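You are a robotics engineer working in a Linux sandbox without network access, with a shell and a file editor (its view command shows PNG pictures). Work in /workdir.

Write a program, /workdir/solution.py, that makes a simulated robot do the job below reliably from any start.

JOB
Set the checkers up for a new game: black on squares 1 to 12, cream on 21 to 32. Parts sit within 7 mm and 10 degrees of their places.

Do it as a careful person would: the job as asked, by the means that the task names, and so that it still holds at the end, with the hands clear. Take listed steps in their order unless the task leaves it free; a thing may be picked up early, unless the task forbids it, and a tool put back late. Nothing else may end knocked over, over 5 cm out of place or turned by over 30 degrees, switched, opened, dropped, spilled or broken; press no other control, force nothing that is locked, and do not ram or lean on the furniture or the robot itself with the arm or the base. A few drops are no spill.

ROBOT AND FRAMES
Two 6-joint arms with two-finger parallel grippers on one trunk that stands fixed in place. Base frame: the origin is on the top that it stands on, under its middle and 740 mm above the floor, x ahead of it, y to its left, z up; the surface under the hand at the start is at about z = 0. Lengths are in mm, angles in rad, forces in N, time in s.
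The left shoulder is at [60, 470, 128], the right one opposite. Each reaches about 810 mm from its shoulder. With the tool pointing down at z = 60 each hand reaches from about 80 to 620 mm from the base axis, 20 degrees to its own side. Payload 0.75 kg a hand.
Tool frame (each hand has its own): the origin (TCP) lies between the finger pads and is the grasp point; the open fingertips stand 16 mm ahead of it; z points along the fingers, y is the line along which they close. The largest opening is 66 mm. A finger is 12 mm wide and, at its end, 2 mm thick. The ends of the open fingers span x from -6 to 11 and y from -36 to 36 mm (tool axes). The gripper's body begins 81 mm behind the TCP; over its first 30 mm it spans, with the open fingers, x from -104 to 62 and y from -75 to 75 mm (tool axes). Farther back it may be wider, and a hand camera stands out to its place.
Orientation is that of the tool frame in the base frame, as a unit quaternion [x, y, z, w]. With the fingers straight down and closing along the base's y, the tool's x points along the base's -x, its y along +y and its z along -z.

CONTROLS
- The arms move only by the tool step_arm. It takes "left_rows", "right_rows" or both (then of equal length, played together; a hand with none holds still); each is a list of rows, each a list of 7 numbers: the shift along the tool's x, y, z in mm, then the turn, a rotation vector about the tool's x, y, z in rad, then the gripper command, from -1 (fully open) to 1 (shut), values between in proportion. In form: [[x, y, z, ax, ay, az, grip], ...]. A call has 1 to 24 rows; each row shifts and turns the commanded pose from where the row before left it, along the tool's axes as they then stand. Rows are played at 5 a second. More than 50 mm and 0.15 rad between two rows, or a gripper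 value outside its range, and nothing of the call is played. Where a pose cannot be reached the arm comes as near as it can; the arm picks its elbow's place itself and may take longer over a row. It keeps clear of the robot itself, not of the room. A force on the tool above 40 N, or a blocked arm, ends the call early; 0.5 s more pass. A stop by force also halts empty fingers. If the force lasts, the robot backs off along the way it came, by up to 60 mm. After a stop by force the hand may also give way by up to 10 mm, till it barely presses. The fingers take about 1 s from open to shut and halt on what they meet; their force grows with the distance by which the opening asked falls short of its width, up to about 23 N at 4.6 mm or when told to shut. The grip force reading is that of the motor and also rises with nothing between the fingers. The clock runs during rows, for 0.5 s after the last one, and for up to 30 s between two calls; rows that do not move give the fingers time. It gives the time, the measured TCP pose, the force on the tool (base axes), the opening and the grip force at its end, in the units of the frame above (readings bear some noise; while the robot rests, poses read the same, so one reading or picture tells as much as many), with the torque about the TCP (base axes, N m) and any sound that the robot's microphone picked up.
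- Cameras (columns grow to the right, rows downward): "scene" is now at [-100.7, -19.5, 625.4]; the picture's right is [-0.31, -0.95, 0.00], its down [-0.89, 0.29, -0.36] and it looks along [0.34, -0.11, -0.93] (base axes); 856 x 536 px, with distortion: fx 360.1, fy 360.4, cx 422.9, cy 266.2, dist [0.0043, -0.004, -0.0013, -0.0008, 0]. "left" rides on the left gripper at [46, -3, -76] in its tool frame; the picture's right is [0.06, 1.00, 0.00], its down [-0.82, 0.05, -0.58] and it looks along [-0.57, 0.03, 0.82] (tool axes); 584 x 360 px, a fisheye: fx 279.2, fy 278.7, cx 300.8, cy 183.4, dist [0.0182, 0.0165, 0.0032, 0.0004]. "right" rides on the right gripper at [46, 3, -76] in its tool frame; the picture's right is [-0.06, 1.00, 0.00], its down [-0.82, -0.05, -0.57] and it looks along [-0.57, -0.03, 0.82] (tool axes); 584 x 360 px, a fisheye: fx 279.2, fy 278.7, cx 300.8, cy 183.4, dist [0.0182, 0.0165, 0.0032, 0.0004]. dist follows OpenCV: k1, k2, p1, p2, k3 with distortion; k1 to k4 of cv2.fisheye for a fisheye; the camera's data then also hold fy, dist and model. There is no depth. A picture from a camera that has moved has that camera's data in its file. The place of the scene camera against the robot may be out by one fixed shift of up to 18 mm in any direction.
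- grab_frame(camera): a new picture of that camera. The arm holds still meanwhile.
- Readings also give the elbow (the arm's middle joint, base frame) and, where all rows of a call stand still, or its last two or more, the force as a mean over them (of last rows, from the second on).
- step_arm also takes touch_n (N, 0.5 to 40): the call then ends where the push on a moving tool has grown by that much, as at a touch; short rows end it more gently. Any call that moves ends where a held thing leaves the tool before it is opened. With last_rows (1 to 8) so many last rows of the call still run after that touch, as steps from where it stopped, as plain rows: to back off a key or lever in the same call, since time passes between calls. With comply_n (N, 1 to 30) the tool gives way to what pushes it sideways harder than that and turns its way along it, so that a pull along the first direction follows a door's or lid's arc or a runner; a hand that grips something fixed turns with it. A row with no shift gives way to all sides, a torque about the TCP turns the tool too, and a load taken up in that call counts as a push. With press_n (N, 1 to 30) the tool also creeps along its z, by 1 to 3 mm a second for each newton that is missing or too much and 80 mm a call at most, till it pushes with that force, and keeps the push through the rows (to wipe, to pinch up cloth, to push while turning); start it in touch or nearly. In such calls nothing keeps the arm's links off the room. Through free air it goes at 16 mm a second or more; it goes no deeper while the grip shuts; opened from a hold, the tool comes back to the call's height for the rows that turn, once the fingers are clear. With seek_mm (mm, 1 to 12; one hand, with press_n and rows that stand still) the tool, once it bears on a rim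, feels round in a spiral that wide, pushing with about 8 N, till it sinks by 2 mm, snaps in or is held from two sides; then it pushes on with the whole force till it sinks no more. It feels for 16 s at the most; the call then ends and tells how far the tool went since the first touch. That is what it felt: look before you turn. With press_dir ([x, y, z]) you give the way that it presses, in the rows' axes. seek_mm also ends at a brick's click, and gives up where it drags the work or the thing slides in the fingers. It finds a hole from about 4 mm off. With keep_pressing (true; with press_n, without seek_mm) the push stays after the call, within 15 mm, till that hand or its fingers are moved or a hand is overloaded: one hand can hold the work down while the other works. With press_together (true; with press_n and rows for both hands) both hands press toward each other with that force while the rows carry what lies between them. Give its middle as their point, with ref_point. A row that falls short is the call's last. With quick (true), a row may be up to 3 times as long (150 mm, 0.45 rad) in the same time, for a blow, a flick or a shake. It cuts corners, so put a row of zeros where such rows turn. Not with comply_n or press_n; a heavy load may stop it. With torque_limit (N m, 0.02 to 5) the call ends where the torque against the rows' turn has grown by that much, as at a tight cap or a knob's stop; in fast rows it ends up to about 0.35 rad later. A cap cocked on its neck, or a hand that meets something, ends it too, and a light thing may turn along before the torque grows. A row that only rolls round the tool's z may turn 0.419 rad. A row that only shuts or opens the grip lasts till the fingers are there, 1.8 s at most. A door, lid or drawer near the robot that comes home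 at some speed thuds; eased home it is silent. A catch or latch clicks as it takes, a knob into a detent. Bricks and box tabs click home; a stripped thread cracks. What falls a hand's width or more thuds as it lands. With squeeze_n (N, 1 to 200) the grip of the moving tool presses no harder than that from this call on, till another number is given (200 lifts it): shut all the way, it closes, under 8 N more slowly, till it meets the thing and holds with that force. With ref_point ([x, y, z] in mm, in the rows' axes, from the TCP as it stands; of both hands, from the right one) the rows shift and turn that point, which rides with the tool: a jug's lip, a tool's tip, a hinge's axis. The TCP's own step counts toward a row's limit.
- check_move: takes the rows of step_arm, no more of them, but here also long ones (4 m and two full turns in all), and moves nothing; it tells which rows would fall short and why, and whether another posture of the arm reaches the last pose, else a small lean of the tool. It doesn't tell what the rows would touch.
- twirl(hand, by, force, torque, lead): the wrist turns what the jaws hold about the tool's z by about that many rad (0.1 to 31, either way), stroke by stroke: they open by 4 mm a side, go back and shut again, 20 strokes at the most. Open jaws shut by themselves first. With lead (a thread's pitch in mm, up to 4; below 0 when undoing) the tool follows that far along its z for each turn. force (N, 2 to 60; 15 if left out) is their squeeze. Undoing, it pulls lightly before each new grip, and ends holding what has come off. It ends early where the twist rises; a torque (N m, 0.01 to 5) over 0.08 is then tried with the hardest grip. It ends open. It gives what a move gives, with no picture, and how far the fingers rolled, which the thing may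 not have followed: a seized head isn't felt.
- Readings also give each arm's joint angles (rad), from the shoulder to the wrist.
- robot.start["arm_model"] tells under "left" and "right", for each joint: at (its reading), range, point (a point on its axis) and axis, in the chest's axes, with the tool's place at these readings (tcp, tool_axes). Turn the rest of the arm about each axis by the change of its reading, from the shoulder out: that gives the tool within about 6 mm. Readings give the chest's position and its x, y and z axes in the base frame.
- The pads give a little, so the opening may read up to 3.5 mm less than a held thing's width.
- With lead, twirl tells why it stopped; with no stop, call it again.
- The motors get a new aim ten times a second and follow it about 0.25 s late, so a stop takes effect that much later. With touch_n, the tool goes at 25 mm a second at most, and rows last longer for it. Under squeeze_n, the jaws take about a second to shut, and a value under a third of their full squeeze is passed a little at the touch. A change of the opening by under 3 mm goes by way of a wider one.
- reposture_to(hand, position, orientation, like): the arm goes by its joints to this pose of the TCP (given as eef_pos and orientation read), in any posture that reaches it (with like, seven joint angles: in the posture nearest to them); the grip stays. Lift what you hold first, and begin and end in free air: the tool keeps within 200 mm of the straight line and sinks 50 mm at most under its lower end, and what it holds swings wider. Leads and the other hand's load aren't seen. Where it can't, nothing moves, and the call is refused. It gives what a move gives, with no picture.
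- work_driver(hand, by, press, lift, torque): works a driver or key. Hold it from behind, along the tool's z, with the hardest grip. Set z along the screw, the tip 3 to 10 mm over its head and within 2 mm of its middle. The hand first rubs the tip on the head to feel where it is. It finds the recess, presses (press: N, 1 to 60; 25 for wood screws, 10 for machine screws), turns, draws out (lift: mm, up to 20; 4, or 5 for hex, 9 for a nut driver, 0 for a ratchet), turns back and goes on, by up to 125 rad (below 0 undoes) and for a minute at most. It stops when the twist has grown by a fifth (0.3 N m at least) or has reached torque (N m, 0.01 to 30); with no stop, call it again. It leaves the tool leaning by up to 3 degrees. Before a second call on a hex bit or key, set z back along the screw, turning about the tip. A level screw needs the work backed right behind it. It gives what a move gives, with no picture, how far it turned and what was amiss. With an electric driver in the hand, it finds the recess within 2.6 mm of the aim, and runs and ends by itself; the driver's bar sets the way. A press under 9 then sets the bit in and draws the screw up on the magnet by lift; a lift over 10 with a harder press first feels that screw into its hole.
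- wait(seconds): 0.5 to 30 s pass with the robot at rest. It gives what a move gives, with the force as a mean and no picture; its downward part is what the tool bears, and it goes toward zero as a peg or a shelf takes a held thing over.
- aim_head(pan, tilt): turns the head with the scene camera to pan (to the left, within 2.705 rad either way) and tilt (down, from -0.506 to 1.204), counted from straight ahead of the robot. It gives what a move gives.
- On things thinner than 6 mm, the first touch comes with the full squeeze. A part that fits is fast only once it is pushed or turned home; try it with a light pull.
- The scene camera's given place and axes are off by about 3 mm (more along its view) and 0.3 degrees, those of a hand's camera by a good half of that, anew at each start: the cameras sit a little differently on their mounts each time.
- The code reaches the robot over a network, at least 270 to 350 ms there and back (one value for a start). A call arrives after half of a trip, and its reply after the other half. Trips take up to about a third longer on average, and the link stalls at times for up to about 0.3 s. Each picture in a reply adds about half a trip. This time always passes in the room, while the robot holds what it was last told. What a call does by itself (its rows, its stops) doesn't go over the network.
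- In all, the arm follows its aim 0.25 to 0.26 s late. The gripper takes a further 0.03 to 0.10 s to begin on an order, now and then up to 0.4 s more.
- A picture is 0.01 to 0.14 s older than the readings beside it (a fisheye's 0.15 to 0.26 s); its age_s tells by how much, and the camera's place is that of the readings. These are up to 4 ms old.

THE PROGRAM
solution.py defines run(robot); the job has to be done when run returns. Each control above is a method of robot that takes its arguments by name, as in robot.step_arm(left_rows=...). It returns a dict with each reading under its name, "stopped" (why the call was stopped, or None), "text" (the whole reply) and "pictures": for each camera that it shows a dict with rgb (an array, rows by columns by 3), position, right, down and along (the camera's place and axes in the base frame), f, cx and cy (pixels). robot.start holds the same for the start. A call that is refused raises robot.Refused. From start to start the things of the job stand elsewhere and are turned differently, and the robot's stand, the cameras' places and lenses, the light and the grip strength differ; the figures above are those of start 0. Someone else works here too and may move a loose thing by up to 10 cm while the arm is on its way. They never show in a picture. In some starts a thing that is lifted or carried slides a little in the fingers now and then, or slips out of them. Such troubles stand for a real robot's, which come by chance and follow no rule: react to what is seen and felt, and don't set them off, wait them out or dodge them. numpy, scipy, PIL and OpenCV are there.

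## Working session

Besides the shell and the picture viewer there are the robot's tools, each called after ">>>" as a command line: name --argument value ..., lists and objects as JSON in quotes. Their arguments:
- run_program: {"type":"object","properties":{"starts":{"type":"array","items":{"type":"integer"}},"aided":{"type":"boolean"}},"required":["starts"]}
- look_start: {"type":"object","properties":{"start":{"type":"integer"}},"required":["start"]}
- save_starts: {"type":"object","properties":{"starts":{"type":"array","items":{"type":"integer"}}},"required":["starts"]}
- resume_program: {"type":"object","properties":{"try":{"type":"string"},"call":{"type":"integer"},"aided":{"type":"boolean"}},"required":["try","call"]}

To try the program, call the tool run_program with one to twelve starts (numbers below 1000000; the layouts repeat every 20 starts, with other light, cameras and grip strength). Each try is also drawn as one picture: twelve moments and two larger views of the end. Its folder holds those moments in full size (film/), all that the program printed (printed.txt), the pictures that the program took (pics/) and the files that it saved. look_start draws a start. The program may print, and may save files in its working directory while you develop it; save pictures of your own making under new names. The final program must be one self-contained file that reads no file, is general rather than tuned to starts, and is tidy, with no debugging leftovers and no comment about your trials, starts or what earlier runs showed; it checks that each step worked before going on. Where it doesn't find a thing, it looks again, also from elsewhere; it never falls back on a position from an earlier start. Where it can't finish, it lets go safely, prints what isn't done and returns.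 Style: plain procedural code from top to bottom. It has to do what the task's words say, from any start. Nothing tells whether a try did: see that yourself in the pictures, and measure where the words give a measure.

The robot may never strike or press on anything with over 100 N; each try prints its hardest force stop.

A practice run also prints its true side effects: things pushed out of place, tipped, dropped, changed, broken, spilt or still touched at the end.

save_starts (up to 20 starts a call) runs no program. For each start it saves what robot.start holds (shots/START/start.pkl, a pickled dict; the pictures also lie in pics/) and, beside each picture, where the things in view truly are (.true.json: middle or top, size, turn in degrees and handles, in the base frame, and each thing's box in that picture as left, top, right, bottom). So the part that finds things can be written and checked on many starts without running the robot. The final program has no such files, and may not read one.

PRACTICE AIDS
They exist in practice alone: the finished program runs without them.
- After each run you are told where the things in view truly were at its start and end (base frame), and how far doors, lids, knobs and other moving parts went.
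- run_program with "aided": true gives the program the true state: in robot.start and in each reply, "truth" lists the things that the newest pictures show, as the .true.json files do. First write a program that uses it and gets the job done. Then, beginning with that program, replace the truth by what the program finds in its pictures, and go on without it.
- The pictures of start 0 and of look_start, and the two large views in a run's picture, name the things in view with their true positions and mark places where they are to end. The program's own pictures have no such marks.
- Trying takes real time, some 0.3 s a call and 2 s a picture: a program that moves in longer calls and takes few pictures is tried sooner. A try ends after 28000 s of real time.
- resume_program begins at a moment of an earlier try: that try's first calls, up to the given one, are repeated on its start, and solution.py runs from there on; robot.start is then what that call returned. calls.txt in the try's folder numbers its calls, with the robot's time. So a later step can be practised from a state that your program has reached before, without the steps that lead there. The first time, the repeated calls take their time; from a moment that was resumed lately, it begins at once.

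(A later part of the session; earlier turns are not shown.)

View /workdir/pics/m.png

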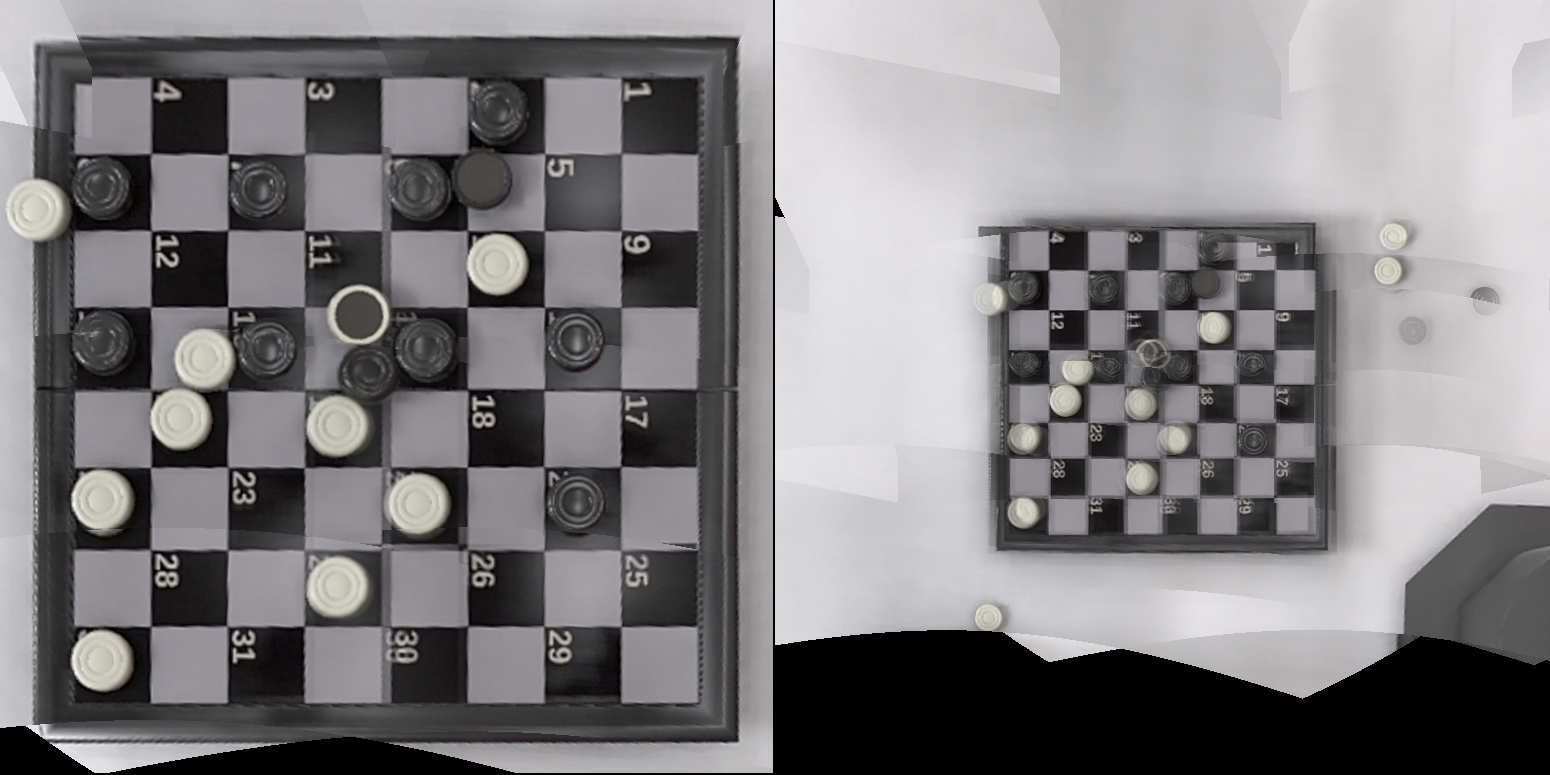

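```bash
cd /workdir && wc -l dev/main.py && sed -n 1,340p dev/main.py
```

```text
726 dev/main.py
"""Set the checkers up for a new game: black on squares 1 to 12, cream on 21 to 32.

The head camera finds the board. From then on the board's own grid tells, in every hand
picture, where the fingers truly are; the arm's readings only bridge the way between pictures.
The men are moved one at a time, and after anything unexpected the whole board is looked over anew.

Board frame: origin in the middle of the playing surface, x from one player to the other, z up.
Pinch frame: the tool's axes, with the origin midway between the ends of the fingers.
Poses are 4 x 4 matrices, lengths are in mm.
"""
from types import SimpleNamespace

import cv2
import numpy as np
from scipy.optimize import least_squares
from scipy.spatial.transform import Rotation

SQUARE = 27.75
FIELD = 4 * SQUARE              # half the width of the playing field
BOARD = 125.0                   # half the width of the board with its rim
RIM = 2.0                       # height of the rim
TABLE = -18.0                   # height of the table
MAN_RADIUS = 10.5
MAN_HEIGHT = 5.5
HOMES = {"black": range(1, 13), "cream": range(21, 33)}
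AT_HOME = 4.5                   # a man farther than this from its square's middle is set anew

PINCH = np.array([4.0, 0.0, 16.0])      # the pinch point in the tool frame
DOWN = np.diag([-1.0, 1.0, -1.0])       # the tool's axes with the fingers straight down
PAD = 5.0                       # half the width of a finger's end
FULL_GAP = 66.0
WORK_GAP = 38.0
TIP_HEIGHT = 2.8                # the fingers hold a man by its upper half and stay off the board
TRAVEL_HEIGHT = 32.0


# ---------------------------------------------------------------- geometry

def frame(axes, origin):
    pose = np.eye(4)
    pose[:3, :3], pose[:3, 3] = axes, origin
    return pose


def transform(pose, points):
    return np.asarray(points) @ pose[:3, :3].T + pose[:3, 3]


def turn(yaw):
    return Rotation.from_euler("z", yaw).as_matrix()


def yaw_of(pose):
    return np.arctan2(pose[1, 0], pose[0, 0])


def apart(a, b):
    return np.linalg.norm(np.asarray(a)[..., :2] - np.asarray(b)[..., :2], axis=-1)


def extent(points):
    """How far out from the board's middle the points lie, along the board's axes."""
    return np.abs(np.asarray(points)[..., :2]).max(-1)


def square_centre(number, facing):
    """facing is 1 where squares 1 to 4 lie toward +x, else -1."""
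    row, k = divmod(number - 1, 4)
    return facing * SQUARE * np.array([3.5 - row, 2 * k + row % 2 - 3.5, 0])


def patch(centre, z, reach, pitch):
    """A level square raster of points; rows run along x, columns along y."""
    n = int(np.ceil(reach / pitch))
    steps = pitch * np.arange(-n, n + 1)
    x, y = np.meshgrid(centre[0] + steps, centre[1] + steps, indexing="ij")
    return np.stack([x, y, np.full_like(x, z)], -1)


# ---------------------------------------------------------------- pictures

def camera_pose(picture):
    axes = np.array([picture["right"], picture["down"], picture["along"]], float).T
    return frame(Rotation.from_matrix(axes).as_matrix(), picture["position"])


def make_view(picture, pose, mount=None, gap=None):
    """A picture with its camera's pose; mount is a hand camera's pose in the pinch frame."""
    return SimpleNamespace(picture=picture, grey=picture["rgb"].mean(2, dtype=np.float32), pose=pose, mount=mount, gap=gap)


def sample(view, points):
    """The grey values at a raster of points, and which of the points are in plain sight."""
    picture, k = view.picture, view.picture["dist"]
    rays = (points - view.pose[:3, 3]) @ view.pose[:3, :3]
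    x, y = (rays[..., i] / np.maximum(rays[..., 2], 1e-3) for i in (0, 1))
    r2 = np.minimum(x * x + y * y, 4.0) + 1e-12
    if picture["model"] == "fisheye":
        t = np.arctan(np.sqrt(r2))
        scale = t * np.polyval([*k[::-1], 1], t * t) / np.sqrt(r2)
        u, v = x * scale, y * scale
    else:
        scale = np.polyval([k[4], k[1], k[0], 1], r2)
        u = x * scale + 2 * k[2] * x * y + k[3] * (r2 + 2 * x * x)
        v = y * scale + 2 * k[3] * x * y + k[2] * (r2 + 2 * y * y)
    u = (picture["f"] * u + picture["cx"]).astype(np.float32)
    v = (picture["fy"] * v + picture["cy"]).astype(np.float32)
    grey = np.maximum(cv2.remap(view.grey, u, v, cv2.INTER_CUBIC, borderMode=cv2.BORDER_REPLICATE), 0)
    seen = (r2 < 2.6) & (u > 1) & (v > 1) & (u < view.grey.shape[1] - 2) & (v < view.grey.shape[0] - 2)
    if view.mount is not None:
        seen &= ~behind_fingers(view, rays)
    return grey, seen


def behind_fingers(view, rays):
    """Which of a hand camera's rays meet the fingers, or a man that they hold."""
    rays = rays @ view.mount[:3, :3].T
    hit = view.mount[:3, 3] - rays * view.mount[2, 3] / np.maximum(rays[..., 2:], 1e-3)
    ahead, beside = -hit[..., 0], np.abs(hit[..., 1]) - view.gap / 2
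    fingers = (ahead > 0.2 * beside - PAD - 3) & (beside > np.maximum(ahead - PAD, 0) * (0.04 + 0.0064 * view.gap) - 1.5)
    return fingers | ((view.gap < 2.4 * MAN_RADIUS) & (apart(hit, (0, 0)) < 1.5 * MAN_RADIUS))


def measure_mount(picture, mount):
    """A hand camera's true pose in the pinch frame, from the outlines of the wide open fingers.

    None unless both stand out against plain, bright ground.
    """
    view, corners = make_view(picture, mount), []
    for side in (1, -1):
        points = patch((0, side * FULL_GAP / 2), 0, 10, 0.1)[:, ::side]
        grey, _ = sample(view, points)
        dark, bright = np.percentile(grey, [10, 75])
        finger = grey < (dark + bright) / 2
        if bright < 1.6 * dark + 10 or finger[-1].any() or finger[:, 0].any():
            return None
        corner = np.flatnonzero(finger.any(1))[-1]
        edge = points[0, finger[max(corner - 70, 0):corner - 20].argmax(1), 1]
        if edge.std() > 0.3:
            return None
        corners.append([points[corner, 0, 0] - PAD, edge.mean(), 0])
    skew, spacing, _ = np.subtract(*corners)
    if abs(skew) > 1 or abs(spacing - FULL_GAP) > 4:
        return None
    return frame(mount[:3, :3], (mount[:3, 3] - np.mean(corners, 0)) * FULL_GAP / spacing - [0, 0, 0.2])


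# ---------------------------------------------------------------- finding the board

def search_grid(view, reach, yaws):
    """The pose, within reach of the origin, at which the 49 inner corners of the grid show best."""
    pitch = SQUARE / 12
    grey, seen = sample(view, patch((0, 0), 0, reach + 1.5 * FIELD, pitch))
    level = np.log(cv2.GaussianBlur(grey, (0, 0), 0.5) + 10)
    middle, n = len(level) // 2, int(reach / pitch)
    distance = apart(patch((0, 0), 0, n, 1), (0, 0)) * pitch
    best, found = -np.inf, None
    for yaw in yaws:
        warp = cv2.getRotationMatrix2D((middle, middle), -np.degrees(yaw), 1)
        image = cv2.warpAffine(level, warp, level.shape)
        valid = cv2.erode(cv2.warpAffine(seen.astype(np.float32), warp, level.shape), np.ones((5, 5)))[2:-2, 2:-2] > 0.9
        diagonals = (image[:-4, :-4], image[4:, 4:]), (image[:-4, 4:], image[4:, :-4])
        corner = [valid * (np.clip(4 * np.minimum(*light) - 2 * np.maximum(*light) - sum(dark), 0, 1) - 0.4)
                  for light, dark in (diagonals, diagonals[::-1])]
        total = np.zeros(distance.shape, np.float32)
        for i in range(-3, 4):
            for j in range(-3, 4):
                row, col = middle - 2 - n + 12 * i, middle - 2 - n + 12 * j
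                total += corner[(i + j) % 2][row:row + 2 * n + 1, col:col + 2 * n + 1]
        total = cv2.GaussianBlur(total, (0, 0), 1.2) - 0.6 * distance / reach
        i, j = np.unravel_index(total.argmax(), total.shape)
        if total[i, j] > best:
            best, found = total[i, j], frame(turn(yaw), turn(yaw) @ [(i - n) * pitch, (j - n) * pitch, 0])
    return found


def grid_edges():
    """Points on the edges between squares, with their normals from dark to light."""
    along = [(j + t) * SQUARE for j in range(-4, 4) for t in (0.15, 0.5, 0.85)]
    across = np.array([[i * SQUARE, a, 0] for i in range(-3, 4) for a in along])
    points = np.vstack([across, across[:, [1, 0, 2]]])
    normals = np.repeat(np.eye(3)[:2], len(across), 0)
    normals[np.floor((points + normals) / SQUARE).sum(1) % 2 == 1] *= -1
    return points, normals


def edges_in_sight(view):
    return sample(view, grid_edges()[0][None])[1].sum()


def fit_grid(view, stiffness):
    """Adjust the view's pose till the grid lies on the edges in the picture; count the edges that fit.

    stiffness holds the camera's tilt to what was expected.
    """
    points, normals = grid_edges()
    expected = view.pose[2, :3].copy()
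    for reach in (8, 5, 3, 1.5):
        pitch = max(reach / 10, 0.25)
        offsets = np.arange(-reach - 1.5, reach + 1.6, pitch)
        profile, seen = sample(view, points[:, None] + offsets[:, None] * normals[:, None])
        slope = cv2.GaussianBlur(np.gradient(profile, axis=1), (0, 0), sigmaX=0.7 / pitch, sigmaY=0.01)
        k = slope[:, 1:-1].argmax(1) + 1
        before, peak, after = (slope[np.arange(len(k)), k + d] for d in (-1, 0, 1))
        offset = offsets[k] + pitch * np.clip((before - after) / np.minimum(before - 2 * peak + after, -1e-6) / 2, -1, 1)
        use = seen.all(1) & (np.abs(offset) < reach)
        if use.sum() < 12:
            return 0
        use &= peak >= 0.3 * np.percentile(peak[use], 70)
        rays = (points + offset[:, None] * normals - view.pose[:3, 3])[use] @ view.pose[:3, :3]

        def adjusted(x):
            return frame(Rotation.from_rotvec(x[3:] / 200).as_matrix() @ view.pose[:3, :3], view.pose[:3, 3] + x[:3])

        def misfit(x):
            pose = adjusted(x)
            ways = rays @ pose[:3, :3].T
            hits = pose[:3, 3] - ways * pose[2, 3] / ways[:, 2:]
            off = ((hits - points[use]) * normals[use]).sum(1)
            return np.append(off / np.hypot(1, 4 * off / reach), stiffness * (pose[2, :3] - expected))

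        fit = least_squares(misfit, np.zeros(6), max_nfev=30)
        view.pose = adjusted(fit.x)
    return (np.abs(fit.fun[:-3]) < 0.3).sum()


def lock_on(view, reach, max_yaw, stiffness):
    """Correct the view's pose by the grid, if that shows within reach and max_yaw degrees of its expected place."""
    expected = view.pose
    view.pose = np.linalg.inv(search_grid(view, reach, np.radians(np.arange(-max_yaw, max_yaw + 1, 2.5)))) @ view.pose
    fit_grid(view, stiffness)
    recount = search_grid(view, 2.2 * SQUARE, [0])
    view.pose[:3, 3] -= SQUARE * np.round(recount[:3, 3] / SQUARE)
    if fit_grid(view, stiffness) >= max(30, 0.35 * edges_in_sight(view)):
        return True
    view.pose = expected
    return False


def read_facing(views, men):
    """Which way round the board lies: each number is printed in the corner toward square 4."""
    votes = []
    for number in range(1, 33):
        centre = square_centre(number, 1)
        if all(apart(man.place, centre) > 2 * MAN_RADIUS for man in men):
            for view in views:
                corners = [sample(view, patch(centre + side * np.array([8, 8, 0]), 0, 4, 0.5)) for side in (1, -1)]
                if all(seen.all() for _, seen in corners):
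                    votes.append(corners[0][0].std() - corners[1][0].std())
    return 1 if np.sign(votes).sum() >= 0 else -1


# ---------------------------------------------------------------- finding the men

def arc_field(grey, pitch, faint):
    """The doubled direction of the edges and ridges in an image; of length 1 where they are not faint."""
    level = cv2.GaussianBlur(np.log(grey + 20), (0, 0), 0.35 / pitch)
    gx, gy = np.gradient(level, pitch)
    (gxx, gxy), gyy = np.gradient(gx, pitch), np.gradient(gy, pitch, axis=1)
    field = (gx + 1j * gy) ** 2 + 10 * (gxx - gyy + 2j * gxy) * (gxx + gyy)
    return field / (np.abs(field) + faint ** 2)


def find_rings(views, points, faint):
    """The men whose tops lie in a raster of points, told by their concentric rings; the clearest first.

    Only slanting arcs count, so the board's own edges do not. Views from straight above weigh most.
    """
    pitch = apart(points[0, 0], points[0, 1])
    arcs, blend, total = 0, 0, 1e-9
    for view in views:
        grey, seen = sample(view, points)
        sight = view.pose[:3, 3] - points
        steep = sight[..., 2] ** 2 / (sight ** 2).sum(-1)
        weight = cv2.erode(seen.astype(np.float32), np.ones((5, 5))) * steep ** 8
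        field = arc_field(grey, pitch, faint)
        arcs = arcs + weight * np.array([field.imag, (field ** 2 / (np.abs(field) + 1e-6)).imag])
        blend, total = blend + weight * grey, total + weight
    x, y, _ = patch((0, 0), 0, MAN_RADIUS + 1, pitch).transpose(2, 0, 1)
    disc = (np.hypot(x, y) > 3) & (np.hypot(x, y) < MAN_RADIUS + 0.7)
    rings = sum(cv2.filter2D(part / total, -1, disc * np.sin(n * np.arctan2(y, x)) / disc.sum(), borderType=cv2.BORDER_CONSTANT)
                for n, part in zip((2, 4), arcs))
    blend, covered, men = blend / total, total > 1e-6, []
    while rings.max() > 0.23:
        strength = rings.max()
        distance = apart(points, points.reshape(-1, 3)[rings.argmax()])
        if covered[distance < MAN_RADIUS].mean() > 0.75:
            top = points[(distance < 3) & (rings > 0.8 * strength)].mean(0)
            bright = np.percentile(blend[covered & (distance < 8)], 30) / (np.percentile(blend[covered & (distance < 30)], 85) + 1)
            men.append(SimpleNamespace(place=top - [0, 0, MAN_HEIGHT], colour="cream" if bright > 0.6 else "black", strength=strength, bright=bright))
        rings[distance < 1.3 * MAN_RADIUS] = 0
    return men


def men_on_board(views, centre=(0, 0), reach=BOARD + 5):
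    men = find_rings(views, patch(centre, MAN_HEIGHT, reach, 0.6), 0.08)
    return [man for man in men if extent(man.place) < BOARD - 3]


def men_on_table(views, centre, reach):
    men = find_rings(views, patch(centre, TABLE + MAN_HEIGHT, reach, 0.8), 0.03)
    return [man for man in men if extent(man.place) > BOARD + MAN_RADIUS / 2]


def men_round(view, place):
    """The men in one view that lie near a place, on the same level."""
    return (men_on_table if place[2] < TABLE / 2 else men_on_board)([view], place, 50)


def nearest(men, place, reach):
    man = min(men, key=lambda man: apart(man.place, place), default=None)
    return man if man is not None and apart(man.place, place) < reach else None


# ---------------------------------------------------------------- moving a hand

def tool_pose(reply, side):
    """The pinch frame in the base frame, as the motors read it."""
    tool = frame(Rotation.from_quat(reply[side + "_orientation"]).as_matrix(), reply[side + "_eef_pos"])
    return tool @ frame(np.eye(3), PINCH)


def new_hand(robot, side):
    """A hand's state: its commanded (aim) and read poses, and the error (twist, shift) of the readings."""
    read = tool_pose(robot.start, side)
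    return SimpleNamespace(
        robot=robot, side=side, aim=read, read=read, twist=np.eye(3), shift=np.zeros(3),
        shoulder=np.add(robot.start["chest position"], robot.start["arm_model"][side]["point"][1]),
        asked_gap=FULL_GAP, gap=FULL_GAP, held=None, board=None, facing=None, mount=None,
        nominal_mount=np.linalg.inv(read) @ camera_pose(robot.start["pictures"][side]))


def true_pose(hand):
    """The pinch frame in the board frame."""
    return np.linalg.inv(hand.board) @ frame(hand.twist @ hand.read[:3, :3], hand.read[:3, 3] + hand.shift)


def tip_height(hand):
    corners = [[x, y * (hand.gap / 2 + 1), 0] for x in (-PAD, PAD) for y in (-1, 1)]
    return transform(true_pose(hand), corners)[:, 2].min()
```

```bash
cd /workdir && sed -n 340,700p dev/main.py
```

```text
    return transform(true_pose(hand), corners)[:, 2].min()


def hand_axes(hand, yaw):
    """In the board frame, the axes of a hand that points down and is turned by yaw from the robot's x."""
    return turn(yaw - yaw_of(hand.board)) @ DOWN


def aim_for(hand, place, yaw):
    pose = hand.board @ frame(hand_axes(hand, yaw), place)
    return frame(hand.twist.T @ pose[:3, :3], pose[:3, 3] - hand.shift)


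def rows_to(hand, goal, stride):
    """The rows of a straight way from the hand's aim to the goal; the wrist turns through its middle position."""
    start, goal = (pose @ frame(np.eye(3), -PINCH) for pose in (hand.aim, goal))
    middle = frame(turn((yaw_of(start[:3, :3] @ DOWN) + yaw_of(goal[:3, :3] @ DOWN)) / 2) @ DOWN, (start + goal)[:3, 3] / 2)
    poses = [start, middle, goal] if start[:3, 0] @ goal[:3, 0] < 0 else [start, goal]
    rows = []
    for a, b in zip(poses, poses[1:]):
        spin = Rotation.from_matrix(a[:3, :3].T @ b[:3, :3]).as_rotvec()
        way = (b - a)[:3, 3] @ a[:3, :3]
        n = int(max(1, np.ceil(np.linalg.norm(way) / stride), np.ceil(np.linalg.norm(spin) / 0.14)))
        rows += [[*(way @ Rotation.from_rotvec(spin * i / n).as_matrix() / n), *(spin / n)] for i in range(n)]
    return rows


def with_grip(hand, rows):
    return [[*map(float, row), 1 - 2 * hand.asked_gap / FULL_GAP] for row in rows]


def within_reach(hand, goal):
    rows = with_grip(hand, rows_to(hand, goal, 50))[:24]
    return hand.side + " hand would fall short" not in hand.robot.check_move(**{hand.side + "_rows": rows})


def drive(hand, goal, stride=30, **options):
    """Move the hand's aim to the goal; False if the move was stopped on the way."""
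    rows = with_grip(hand, rows_to(hand, goal, stride) + [np.zeros(6)])
    for i in range(0, len(rows), 24):
        reply = hand.robot.step_arm(**{hand.side + "_rows": rows[i:i + 24]}, **options)
        hand.read, hand.gap = tool_pose(reply, hand.side), reply[hand.side + "_finger_gap"]
        if reply["stopped"]:
            hand.aim = hand.read
            return False
    hand.aim = goal
    return True


def nudge(hand, step, stride=5, **options):
    """Shift the hand's aim by a step in the board frame."""
    return drive(hand, frame(hand.aim[:3, :3], hand.aim[:3, 3] + hand.board[:3, :3] @ step), stride, **options)


def swing_up(hand, height):
    """Lift the aim by the shoulder joint alone.

    In a straight lift the wrist would turn while the shoulder still sticks, and drag the fingers sideways.
    """
    arm = hand.aim[:3, 3] - hand.shoulder
    swing = Rotation.from_rotvec(np.cross(arm, [0, 0, height]) / apart(arm, (0, 0)) ** 2).as_matrix()
    return drive(hand, frame(swing @ hand.aim[:3, :3], hand.shoulder + swing @ arm), 10)


def set_gap(hand, gap):
    hand.asked_gap = gap
    return drive(hand, hand.aim)


def rise(hand, height):
    """Lift the aim straight up to a height over the board, if it lies lower."""
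    short = height - (hand.aim[2, 3] + hand.shift[2] - hand.board[2, 3])
    return short < 1 or nudge(hand, [0, 0, short], 10)


def travel(hand, place, height, yaw=0.0):
    """Go, clear of all men, to a height over a place."""
    return rise(hand, TRAVEL_HEIGHT) and drive(hand, aim_for(hand, [*place[:2], height], yaw))


def descend(hand, place, height, yaw):
    """Lower the fingers over a place to a height, in ever shorter steps; False if they are held up."""
    for _ in range(12):
        above = tip_height(hand) - height
        if above < 0.6 or hand.read[2, 3] - hand.aim[2, 3] > 7:
            break
        step = max(0.7 * above, min(above, 1.5))
        across = (place - true_pose(hand)[:3, 3])[:2] * (tip_height(hand) - place[2] > MAN_HEIGHT)
        goal = frame(aim_for(hand, place, yaw)[:3, :3], hand.aim[:3, 3] + hand.board[:3, :3] @ [*across, -step])
        if not drive(hand, goal, 5):
            return False
    return tip_height(hand) - height < 1


def lift_off(hand):
    return swing_up(hand, 20) and rise(hand, TRAVEL_HEIGHT)


def withdraw(hand):
    """Take the hand to its own side, out of the way of the other one and of the head camera."""
    rest = np.array([330, 430 if hand.side == "left" else -430, 235])
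    drive(hand, frame(hand.aim[:3, :3], [*hand.aim[:2, 3], max(hand.aim[2, 3], 120)]))
    drive(hand, frame(DOWN, rest))


# ---------------------------------------------------------------- looking

def grab(robot, camera):
    return robot.grab_frame(camera=camera)["pictures"][camera]


def look(hand, leeway=14):
    """A hand picture, with the readings' error taken from the grid in it; None if the board is not where it was."""
    picture = grab(hand.robot, hand.side)
    hand.read = camera_pose(picture) @ np.linalg.inv(hand.nominal_mount)
    expected = true_pose(hand)
    view = make_view(picture, expected @ hand.mount, hand.mount, hand.gap)
    if edges_in_sight(view) < 60:
        return view
    if not lock_on(view, 30 + leeway, 7.5, 10):
        return None
    found = view.pose @ np.linalg.inv(hand.mount)
    if apart(found[:3, 3], expected[:3, 3]) > leeway:
        return None
    found = hand.board @ found
    hand.twist, hand.shift = found[:3, :3] @ hand.read[:3, :3].T, found[:3, 3] - hand.read[:3, 3]
    return view


def find_board(robot):
    """The board's pose in the base frame, by the head camera, which looks about if need be; else None."""
    guess = frame(np.eye(3), [300, 0, -TABLE])
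    for head in (None, (0.0, 1.1), (-0.6, 1.1), (0.6, 1.1), (0.0, 0.8)):
        if head:
            robot.aim_head(pan=head[0], tilt=head[1])
        picture = grab(robot, "scene")
        view = make_view(picture, np.linalg.inv(guess) @ camera_pose(picture))
        if lock_on(view, 450, 90, 2000):
            board = camera_pose(picture) @ np.linalg.inv(view.pose)
            return frame(turn(yaw_of(board)), [*board[:2, 3], -TABLE])
    return None


def calibrate(hand):
    """Measure where the hand's camera sits, over bare table; False if no such spot was found."""
    for x, y in ((110, 0), (110, -50), (110, 50), (140, -25), (0, -230), (0, 230), (60, -240), (60, 240)):
        place = [x, y, 0] @ hand.board[:3, :3]
        if within_reach(hand, aim_for(hand, place + [0, 0, 110], 0.0)) and travel(hand, place, 110):
            hand.mount = measure_mount(grab(hand.robot, hand.side), hand.nominal_mount)
        if hand.mount is not None:
            return True
    return False


def views_from(hand, places, height, leeway):
    """Views from places given along the robot's axes from the board's middle; None if the board has moved."""
    views = []
    for x, y in places:
        place = [x, y, height] @ hand.board[:3, :3]
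        if within_reach(hand, aim_for(hand, place, 0.0)) and travel(hand, place, height):
            views.append(look(hand, leeway))
            if views[-1] is None:
                return None
    return views


def survey(hand, wide):
    """All men on and round the board, with wide also those far from it; None if the board has moved."""
    rise(hand, TRAVEL_HEIGHT)
    if hand.held is None:
        set_gap(hand, FULL_GAP)
    high = views_from(hand, [(-100, 0)], 200, 45)
    low = high and views_from(hand, [(-75, 55), (-5, 55), (65, 55), (65, -55), (-5, -55), (-75, -55)], 85, 14)
    if not low:
        return None
    men = men_on_board(low)
    for man in [man for man in men if man.strength < 0.33]:
        view = travel(hand, man.place + [20, 0, 0] @ hand.board[:3, :3], 45) and look(hand)
        if not view:
            return None
        men = without(men, man) + [other for other in men_round(view, man.place) if apart(other.place, man.place) < 6 and other.strength > 0.33]
    hand.facing = read_facing(low, men)
    if wide:
        high += views_from(hand, [(-130, -150), (0, -190), (150, -170), (170, 0), (150, 170), (0, 190), (-130, 120)], 150, 15) or []
    return men + men_on_table(high + low, (0, 0), 380 if wide else 260)


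# ---------------------------------------------------------------- choosing

def footprint(hand, place, yaw, height):
    """The ground that the fingers sweep as they shut round a place, at a height above their ends."""
    x = np.linspace(-PAD - 0.15 * height, PAD + 0.25 * height, 5)
    y = np.linspace(MAN_RADIUS, WORK_GAP / 2 + 2 + 0.3 * height, 5)
    points = np.stack(np.meshgrid(x, [*y, *-y], [0]), -1).reshape(-1, 3)
    return transform(frame(hand_axes(hand, yaw), place), points)


def room_from_men(hand, place, yaw, others):
    fingers = footprint(hand, place, yaw, MAN_HEIGHT)
    return min((apart(fingers, man.place).min() - MAN_RADIUS for man in others), default=np.inf)


def room_from_edge(hand, place, yaw):
    """On the table, the fingers' distance from the board's wall; on the board, that from its rim."""
    if place[2] < TABLE / 2:
        return extent(footprint(hand, place, yaw, RIM - TABLE)).min() - BOARD
    return FIELD - extent(footprint(hand, place, yaw, RIM)).max()


def choose_yaw(hand, place, others):
    """The turn of the hand that leaves the fingers most room and keeps the board in view; None if out of reach."""
    def merit(yaw):
        inward = hand_axes(hand, yaw)[:2, 0] @ place[:2] / FIELD
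        edge = np.clip(room_from_edge(hand, place, yaw), -20 if place[2] < TABLE / 2 else -1, 6)
        return min(room_from_men(hand, place, yaw, others), 8) + edge + 0.3 * inward - abs(yaw)

    for yaw in sorted(np.radians(np.arange(-90, 91, 15)), key=merit, reverse=True)[:6]:
        if within_reach(hand, aim_for(hand, place, yaw)):
            return yaw
    return None


def open_homes(men, facing):
    """The squares that still lack their man, as (number, colour)."""
    return [(number, colour) for colour, numbers in HOMES.items() for number in numbers
            if not any(man.colour == colour and apart(man.place, square_centre(number, facing)) < AT_HOME for man in men)]


def is_free(place, others):
    return nearest(others, place, 2 * MAN_RADIUS + 2) is None


def without(men, man):
    return [other for other in men if other is not man]


def next_move(hand, men):
    """A man and the place to set it on; None if nothing is left that can be done."""
    homes = open_homes(men, hand.facing)
    on_board = [man for man in men if man.place[2] > TABLE / 2]
    strays = [man for man in on_board if all(apart(man.place, square_centre(number, hand.facing)) >= AT_HOME for number in HOMES[man.colour])]
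    moves = []
    for man in [hand.held] if hand.held else men:
        places = [square_centre(number, hand.facing) for number, colour in homes if colour == man.colour]
        if man is hand.held or any(man is stray for stray in strays):
            moves += [(apart(man.place, place), man, place) for place in places]
            if man is hand.held or any(apart(man.place, square_centre(number, hand.facing)) < 2 * MAN_RADIUS + 2 for number, _ in homes):
                moves += [(2000 + apart(man.place, place), man, place) for place in (square_centre(n, hand.facing) for n in range(13, 21))]
        elif man.place[2] < TABLE / 2 and len(places) > sum(stray.colour == man.colour for stray in strays):
            moves += [(1000 + apart(man.place, place) + 50 * max(0, BOARD + MAN_RADIUS + 10 - extent(man.place)), man, place) for place in places]
    moves = [move for move in moves if is_free(move[2], without(men, move[1]))]
    return min(moves, key=lambda move: move[0])[1:] if moves else None


# ---------------------------------------------------------------- moving a man

def is_holding(hand):
    return 1.4 * MAN_RADIUS < hand.gap < 2.3 * MAN_RADIUS


def as_expected(seen, men, place):
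    """Whether no man has turned up near a place since the board was looked over."""
    return all(nearest(men, man.place, 6) for man in seen if apart(man.place, place) < 36 and man.strength > 0.35)


def sight_man(hand, man, men):
    """Look at a man from where the hand is and note its place; False if things do not lie as they did."""
    view = look(hand)
    seen = men_round(view, man.place) if view else []
    found = nearest(seen, man.place, 20 if man.place[2] < TABLE / 2 else 8)
    if found is None or found.colour != man.colour:
        return False
    man.place = found.place
    return as_expected(seen, men, man.place)


def floor_height(hand, place, yaw):
    return RIM if room_from_edge(hand, place, yaw) < 0 else 0.0


def pick_up(hand, man, men):
    """Take a man into the fingers and lift it; False if that did not work."""
    yaw = choose_yaw(hand, man.place, without(men, man))
    hand.asked_gap = WORK_GAP
    if yaw is None or not (travel(hand, man.place, TRAVEL_HEIGHT, yaw) and sight_man(hand, man, men)):
        return False
    if man.place[2] < TABLE / 2:
        if not (descend(hand, man.place, 5, yaw) and sight_man(hand, man, men) and descend(hand, man.place, TABLE + 9, yaw) and sight_man(hand, man, men)):
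            return False
        if not descend(hand, man.place, TABLE + 5, yaw):
            return False
        nudge(hand, [0, 0, -12], 1, touch_n=6)
    else:
        if not (descend(hand, man.place, MAN_HEIGHT + 3, yaw) and sight_man(hand, man, men)):
            return False
        if not descend(hand, man.place, floor_height(hand, man.place, yaw) + TIP_HEIGHT, yaw):
            return False
        swing_up(hand, 3)
    set_gap(hand, 0)
    if not is_holding(hand):
        set_gap(hand, WORK_GAP)
        return False
    hand.held = man
    man.grip_depth = man.place[2] + MAN_HEIGHT - true_pose(hand)[2, 3]
    return lift_off(hand) and is_holding(hand)


def held_offset(hand, view):
    """Where the held man's middle lies in the pinch frame; None if no man shows between the fingers."""
    points = patch((0, 0), -np.clip(hand.held.grip_depth, 2, MAN_HEIGHT), 20, 0.4)
    man = nearest(find_rings([make_view(view.picture, hand.mount)], points, 0.05), (0, 0), 9)
    return None if man is None else man.place * [1, 1, 0]


def put_down(hand, place, men):
    """Set the held man on a place and see that it lies there; False if that did not work."""
    man, others = hand.held, without(men, hand.held)
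    yaw = choose_yaw(hand, place, others)
    if yaw is None:
        return False
    axes = hand_axes(hand, yaw)
    if not travel(hand, place - 20 * axes[:, 0], TRAVEL_HEIGHT, yaw):
        return False
    view = look(hand)
    if view is None or not is_holding(hand) or not as_expected(men_round(view, place), others, place):
        return False
    offset = held_offset(hand, view)
    spot = place if offset is None else place - axes @ offset
    if not (travel(hand, spot, TRAVEL_HEIGHT, yaw) and descend(hand, spot, MAN_HEIGHT + 3, yaw)):
        return False
    view = look(hand)
    if view is None or not is_holding(hand):
        return False
    offset = held_offset(hand, view)
    spot = spot if offset is None else place - axes @ offset
    if not descend(hand, spot, max(floor_height(hand, place, yaw) + TIP_HEIGHT, MAN_HEIGHT - man.grip_depth + 0.3), yaw):
        return False
    swing_up(hand, 3)
    set_gap(hand, WORK_GAP)
    hand.held, man.place = None, place
    return lift_off(hand) and sight_man(hand, man, men)


# ---------------------------------------------------------------- the job

def set_up(hand):
    """Move men till the board is set up; returns what is not done, or None."""
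    men, wide, undone = None, False, "the board could not be looked over"
    for _ in range(40):
        if not is_holding(hand):
            hand.held = None
        fresh = men is None
        if fresh:
            men = survey(hand, wide)
        if men is None:
            withdraw(hand)
            hand.board = find_board(hand.robot)
            if hand.board is None:
                return "the board is no longer to be seen"
            continue
        homes = open_homes(men, hand.facing)
```

```bash
cd /workdir && cat dev/debug.py && cat dev/lv.py dev/t15.py dev/t17.py dev/scramble.py dev/sum.py && ls dev runs
```

```text
# ======== debugging wrapper (development only)
import pickle, time, traceback
np.set_printoptions(suppress=True, precision=1, linewidth=200)
LOG=[]; TXT=[]; DEPTH=[0]; NCALL=[0]
def say(*a):
    TXT.append('%3d '%NCALL[0]+'  '*DEPTH[0]+' '.join(str(x) for x in a))
def fm(m):
    return None if m is None else '%s(%.1f,%.1f,%.0f|%.2f,%.2f)'%(m.colour[0],*m.place,getattr(m,'strength',0),getattr(m,'bright',0))
def fa(x):
    if isinstance(x,SimpleNamespace):
        if hasattr(x,'colour'): return fm(x)
        if hasattr(x,'picture'): return 'view'
        return ''
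    if isinstance(x,(list,tuple)) and len(x) and isinstance(x[0],SimpleNamespace): return '['+' '.join(fa(i) for i in x)+']'
    if isinstance(x,(float,np.floating)): return '%.2f'%x
    if isinstance(x,np.ndarray) and x.shape==(4,4): return 'pose%s'%x[:3,3]
    return str(x)
def wrapf(name,enter=False,args=True):
    f=globals()[name]
    def g(*a,**k):
        s=' '.join(fa(x) for x in a if not (isinstance(x,list) and len(x)>5)) if args else ''
        if enter: say('>',name,s)
        DEPTH[0]+=enter
        try: r=f(*a,**k)
        finally: DEPTH[0]-=enter
        say('<' if enter else '',name,'' if enter else s,'=',fa(r))
        return r
    globals()[name]=g
for n in ('survey','pick_up','put_down','sight_man','descend'): wrapf(n,True)
for n in ('next_move','choose_yaw','held_offset','men_round','find_board','as_expected'): wrapf(n)
wrapf('measure_mount',args=False)
_drive=drive
def drive(hand,goal,stride=30,**o):
    a=hand.aim; r=_drive(hand,goal,stride,**o)
    if hand.board is not None:
        P=true_pose(hand); tilt=np.degrees(P[:2,2])
        say('drive',(goal-a)[:3,3],'-> at',P[:3,3],'tip %.1f'%tip_height(hand),'lag',(hand.read-hand.aim)[:3,3],'tilt',tilt,'gap %.1f'%hand.gap,'' if r else 'STOPPED')
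    return r
_look=look
def look(hand,*a):
    old=hand.shift; v=_look(hand,*a); pic=LAST[0]
    vv=v or make_view(pic,true_pose(hand)@hand.mount,hand.mount,hand.gap)
    say('look #%d'%len(LOG),'LOST' if v is None else '','n',edges_in_sight(vv),'at',true_pose(hand)[:3,3],'tip %.1f'%tip_height(hand),'dshift',hand.shift-old,'twist',np.degrees(Rotation.from_matrix(hand.twist).as_rotvec()))
    LOG.append(dict(pic=pic,pose=vv.pose,ok=v is not None,mount=hand.mount,gap=hand.gap,board=hand.board,call=NCALL[0]))
    return v
LAST=[None]
class Spy:
    def __init__(s,r): s.r=r; s.start=r.start; s.Refused=r.Refused
    def __getattr__(s,n):
        f=getattr(s.r,n)
        def g(**k):
            NCALL[0]+=1
            out=f(**k)
            if n=='grab_frame': LAST[0]=out['pictures'][k['camera']]
            if out.get('stopped'): say('!! stopped:',out['stopped'])
            if n=='check_move' and 'short' in out['text']: say('!! check',out['text'][:200].replace('\n',' | '))
            for key in out:
                if 'sound' in key or 'heard' in key: say('!!',key,out[key])
            return out
        return g
_run=run
def run(robot):
    try: _run(Spy(robot))
    except Exception: print(traceback.format_exc()[-900:])
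    open('trace.txt','w').write('\n'.join(TXT)+'\n')
    pickle.dump([{k:v for k,v in l.items() if k!='pic'}|{'pic':{k:v for k,v in l['pic'].items()}} for l in LOG],open('log.pkl','wb'))
    print('calls',NCALL[0],'surveys',sum('> survey' in t for t in TXT),'picks',sum('> pick_up' in t for t in TXT),'fails',sum(t.endswith('= False') and ('< pick_up' in t or '< put_down' in t) for t in TXT),'cpu %.0f'%time.process_time())
import sys,time; sys.path.insert(0,'dev')
from main import *; from mont import *
import pickle
np.set_printoptions(suppress=True,precision=2,linewidth=200)
def load(run): return pickle.load(open(f'runs/{run}/log.pkl','rb'))
def V(l): return make_view(l['pic'],l['pose'],l['mount'],l['gap'])
def rect(l,centre=(0,0),z=5.5,reach=130,pitch=0.6,mask=True):
    v=V(l); ch=[]
    for c in (2,1,0):
        v.grey=l['pic']['rgb'][...,c].astype(np.float32); g,seen=sample(v,patch(centre,z,reach,pitch)); ch.append(g)
    im=np.clip(np.stack(ch,-1),0,255).astype(np.uint8)
    if mask: im[~seen]//=3
    return im[::-1,::-1].copy()
exec(open('dev/lv.py').read())
def fuse(Ls,z=5.5,reach=135,pitch=0.35):
    pts=patch((0,0),z,reach,pitch); acc=0; tot=1e-9
    for l in Ls:
        v=V(l); ch=[]
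        for c in (2,1,0):
            v.grey=l['pic']['rgb'][...,c].astype(np.float32); g,seen=sample(v,pts); ch.append(g)
        s=v.pose[:3,3]-pts; w=seen*(s[...,2]**2/(s**2).sum(-1))**16
        acc=acc+w[...,None]*np.stack(ch,-1); tot=tot+w
    return np.clip(acc/tot[...,None],0,255).astype(np.uint8)[::-1,::-1].copy()
if __name__=='__main__':
    A=load('017_start3'); B=load('017_start10')
    a=[]
    for l in A[17:]:
        v=V(l)
        if not l['ok']:
            if not lock_on(v,90,10,10): continue
            l['pose']=v.pose
        a.append(l)
    mont([fuse(a),fuse(B[20:26])],2,'pics/m.png',1,0.7)
exec(open('dev/t15.py').read().split("if __name__")[0])
import re
def final(run):
    T=open(f'runs/{run}/trace.txt').read().split('FINAL')[1]
    L=load(run); return [L[int(i)] for i in re.findall(r'look #(\d+)',T)]
if __name__=='__main__':
    ims=[]
    for r in sys.argv[1:]:
        F=final(r); print(r,len(F))
        ims+=[fuse(F[1:7]),fuse(F,-12.5,290,0.75)]
    mont(ims,2,'pics/m.png',1,0.7)

def tip_out(hand,man,men,spot,roll,height=85):
    if not pick_up(hand,man,men):
        set_gap(hand,WORK_GAP); lift_off(hand); hand.held=None; return False
    travel(hand,spot,height+15)
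    g=aim_for(hand,[*spot[:2],height],0.0); g[:3,:3]=g[:3,:3]@Rotation.from_rotvec([roll,0,0]).as_matrix()
    if not within_reach(hand,g): say('no reach')
    drive(hand,g); set_gap(hand,FULL_GAP); hand.held=None
    g=g.copy(); g[:3,3]-=45*g[:3,2]; drive(hand,g)
    drive(hand,aim_for(hand,[*spot[:2],110],0.0))
    return True
import sys,glob,re
import numpy as np
for d in sorted(sum([glob.glob('runs/'+a+'*') for a in sys.argv[1:]],[])):
    try: T=open(d+'/trace.txt').read().split('\n')
    except Exception as e: print(d,e); continue
    print('==',d,open(d+'/printed.txt').read().strip().replace('\n',' | ')[-300:])
    N=[0]
    def show(t):
        N[0]+=1
        if N[0]<=14: print("  ",t[:130])
    kicks=[];tip=None;errs=[];tgt=None;last=None
    for t in T:
        m=re.search(r'drive \[0\. 0\. 0\.\].*tip (-?[\d.]+).*gap (1\d|2[0-2])\.',t)
        if m: tip=float(m.group(1))
        m=re.search(r'dshift \[([^\]]*)\]',t)
        if m:
            v=[float(x) for x in m.group(1).split()]
            if tip is not None: kicks.append('%.1f:%.0f'%(tip,np.hypot(*v[:2]))); tip=None
            elif max(map(abs,v))>10 and ' n 3' not in t: show(t)
        m=re.search(r'> put_down +\[([^\]]*)\]',t)
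        if m: tgt=[float(x) for x in m.group(1).split()]
        m=re.search(r'as_expected.*\] \[([^\]]*)\] = ',t)
        if m: last=[float(x) for x in m.group(1).split()]
        if '< put_down  = True' in t: errs.append('%.1f'%np.hypot(last[0]-tgt[0],last[1]-tgt[1]))
        if re.search(r'LOST|= False|!!|= None',t) and 'changed by as much' not in t and 'next_move' not in t and 'check right' not in t and 'measure_mount' not in t: show(t)
    print('   kicks',' '.join(kicks),'| err',' '.join(errs))
dev:
a_geom.py
b_men.py
data.pkl
debug.py
exp2.py
exp3.py
exp4.py
exp_base.py
exp_common.py
lv.py
main.py
mont.py
relock.py
scramble.py
show.py
sum.py
t1.py
t10.py
t11.py
t12.py
t13.py
t14.py
t15.py
t16.py
t17.py
t2.py
t3.py
t4.py
t5.py
t6.py
t7.py
t8.py
t9.py
vis0.py

runs:
002_start11
003_start11
004_start10
004_start11
005_start11
006_start7
007_start0
007_start10
007_start14
007_start16
007_start18
007_start3
007_start5
007_start8
008_start18
008_start3
009_start3
009_start5
010_start3
011_start3
012_start3
013_start3
014_start3
015_start20
015_start21
015_start22
015_start24
015_start26
015_start29
016_start3
017_start10
017_start3
018_start8
```

```bash
cd /workdir && sed -n 684,730p dev/main.py; cat dev/exp4.py; cp dev/main.py dev/main_v1.py; ls runs/015_start22 runs/015_start22/film | head -40; head -c 1500 runs/015_start22/calls.txt
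```

```text
def set_up(hand):
    """Move men till the board is set up; returns what is not done, or None."""
    men, wide, undone = None, False, "the board could not be looked over"
    for _ in range(40):
        if not is_holding(hand):
            hand.held = None
        fresh = men is None
        if fresh:
            men = survey(hand, wide)
        if men is None:
            withdraw(hand)
            hand.board = find_board(hand.robot)
            if hand.board is None:
                return "the board is no longer to be seen"
            continue
        homes = open_homes(men, hand.facing)
        undone = "squares %s lack their men" % [number for number, _ in homes] if homes else None
        move = next_move(hand, men)
        if move is None:
            if fresh and (wide or not homes):
                break
            men, wide = None, bool(homes)
        elif move[0].place[2] < TABLE / 2 and not (fresh or hand.held):
            men = None
        elif not ((hand.held or pick_up(hand, move[0], men)) and put_down(hand, move[1], men)):
            men = None
    return undone


def run(robot):
    hands = [new_hand(robot, side) for side in ("left", "right")]
    for hand in hands:
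        withdraw(hand)
    board = find_board(robot)
    if board is None:
        print("Not done: the board is not to be seen.")
        return
    hand = hands[0] if board[1, 3] > 0 else hands[1]
    hand.board = board
    undone = set_up(hand) if calibrate(hand) else "the hand's camera does not show the fingers"
    withdraw(hand)
    print("Not done: %s." % undone if undone else "The checkers are set up.")

def set_up(hand):
    men=survey(hand,False)
    rng=np.random.default_rng(int(abs(hand.shift[0])*1000))
    order=[29,1,30,2,31,3,32,4,25,8]
    for k,n in enumerate(order):
        man=nearest(men,square_centre(n,hand.facing),8)
        if man is None: continue
        spot=np.array([rng.uniform(-40,40),rng.uniform(-60,60) if k<6 else -185,0])
        if k>=6: spot[0]=30*k-170
        if not tip_out(hand,man,men,spot,-rng.uniform(1.35,1.6)): men=survey(hand,False)
    say('FINAL'); men=survey(hand,True)
    for y in (-75,-25,25,75):
        for x in (-40,20,70): travel(hand,[x,y,0],45); look(hand)
    for x in (0,60,120): travel(hand,[x,-180,0],30); look(hand)
runs/015_start22:
calls.txt
film
film.png
log.pkl
pics
printed.txt
solution.py
trace.txt

runs/015_start22/film:
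00_0s.png
01_45s.png
02_117s.png
03_187s.png
04_289s.png
05_549s.png
06_684s.png
07_972s.png
08_1226s.png
09_1520s.png
10_2090s.png
11_2223s.png
1 1.2 s step_arm
2 2.9 s step_arm
3 4.1 s step_arm
4 5.7 s step_arm
5 6.0 s grab_frame
6 8.2 s check_move
7 11.4 s step_arm
8 11.7 s grab_frame
9 13.1 s step_arm
10 13.3 s check_move
11 15.9 s step_arm
12 16.2 s grab_frame
13 16.9 s check_move
14 18.9 s step_arm
15 19.2 s grab_frame
16 19.8 s check_move
17 21.4 s step_arm
18 21.6 s grab_frame
19 22.3 s check_move
20 23.9 s step_arm
21 24.2 s grab_frame
22 24.8 s check_move
23 26.6 s step_arm
24 26.9 s grab_frame
25 27.4 s check_move
26 29.0 s step_arm
27 29.4 s grab_frame
28 30.0 s check_move
29 31.6 s step_arm
30 31.9 s grab_frame
31 39.3 s check_move
32 41.2 s step_arm
33 41.5 s grab_frame
34 43.6 s step_arm
35 45.0 s step_arm
36 46.4 s step_arm
37 46.7 s grab_frame
38 48.2 s step_arm
39 49.4 s step_arm
40 50.6 s step_arm
41 51.8 s step_arm
42 53.0 s step_arm
43 54.6 s step_arm
44 56.3 s step_arm
45 57.5 s step_arm
46 57.8 s check_move
47 59.0 s step_arm
48 59.3 s grab_frame
49 60.8 s step_arm
50 62.4 s step_arm
51 64.0 s step_arm
52 65.2 s step_arm
53 66.4 s step_arm
54 67.7 s step_arm
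55 68.0 s grab_frame
56 69.5 s step_arm
57 70.7 s step_arm
58 71.9 s step_arm
59 73.3 s step_arm
60 74.9 s step_arm
61 76.1 s step_arm
62 76.4 s grab_frame
63 77.2 s check_move
64 78.6 s step_arm
65 78.9 s grab_frame
66 81.0 s step_arm
67 82.2 s step_arm
68 83.6 s step_arm
69 83.9 s grab_frame
70 85.5 s step_arm
71 86.7 s step_arm
72 87.9 s step_arm
73 89.1 s step_arm
74 90.3 s step_arm
75 91.9 s step_arm
76 93.5 s step_arm
77 94.8 s step_ar
```

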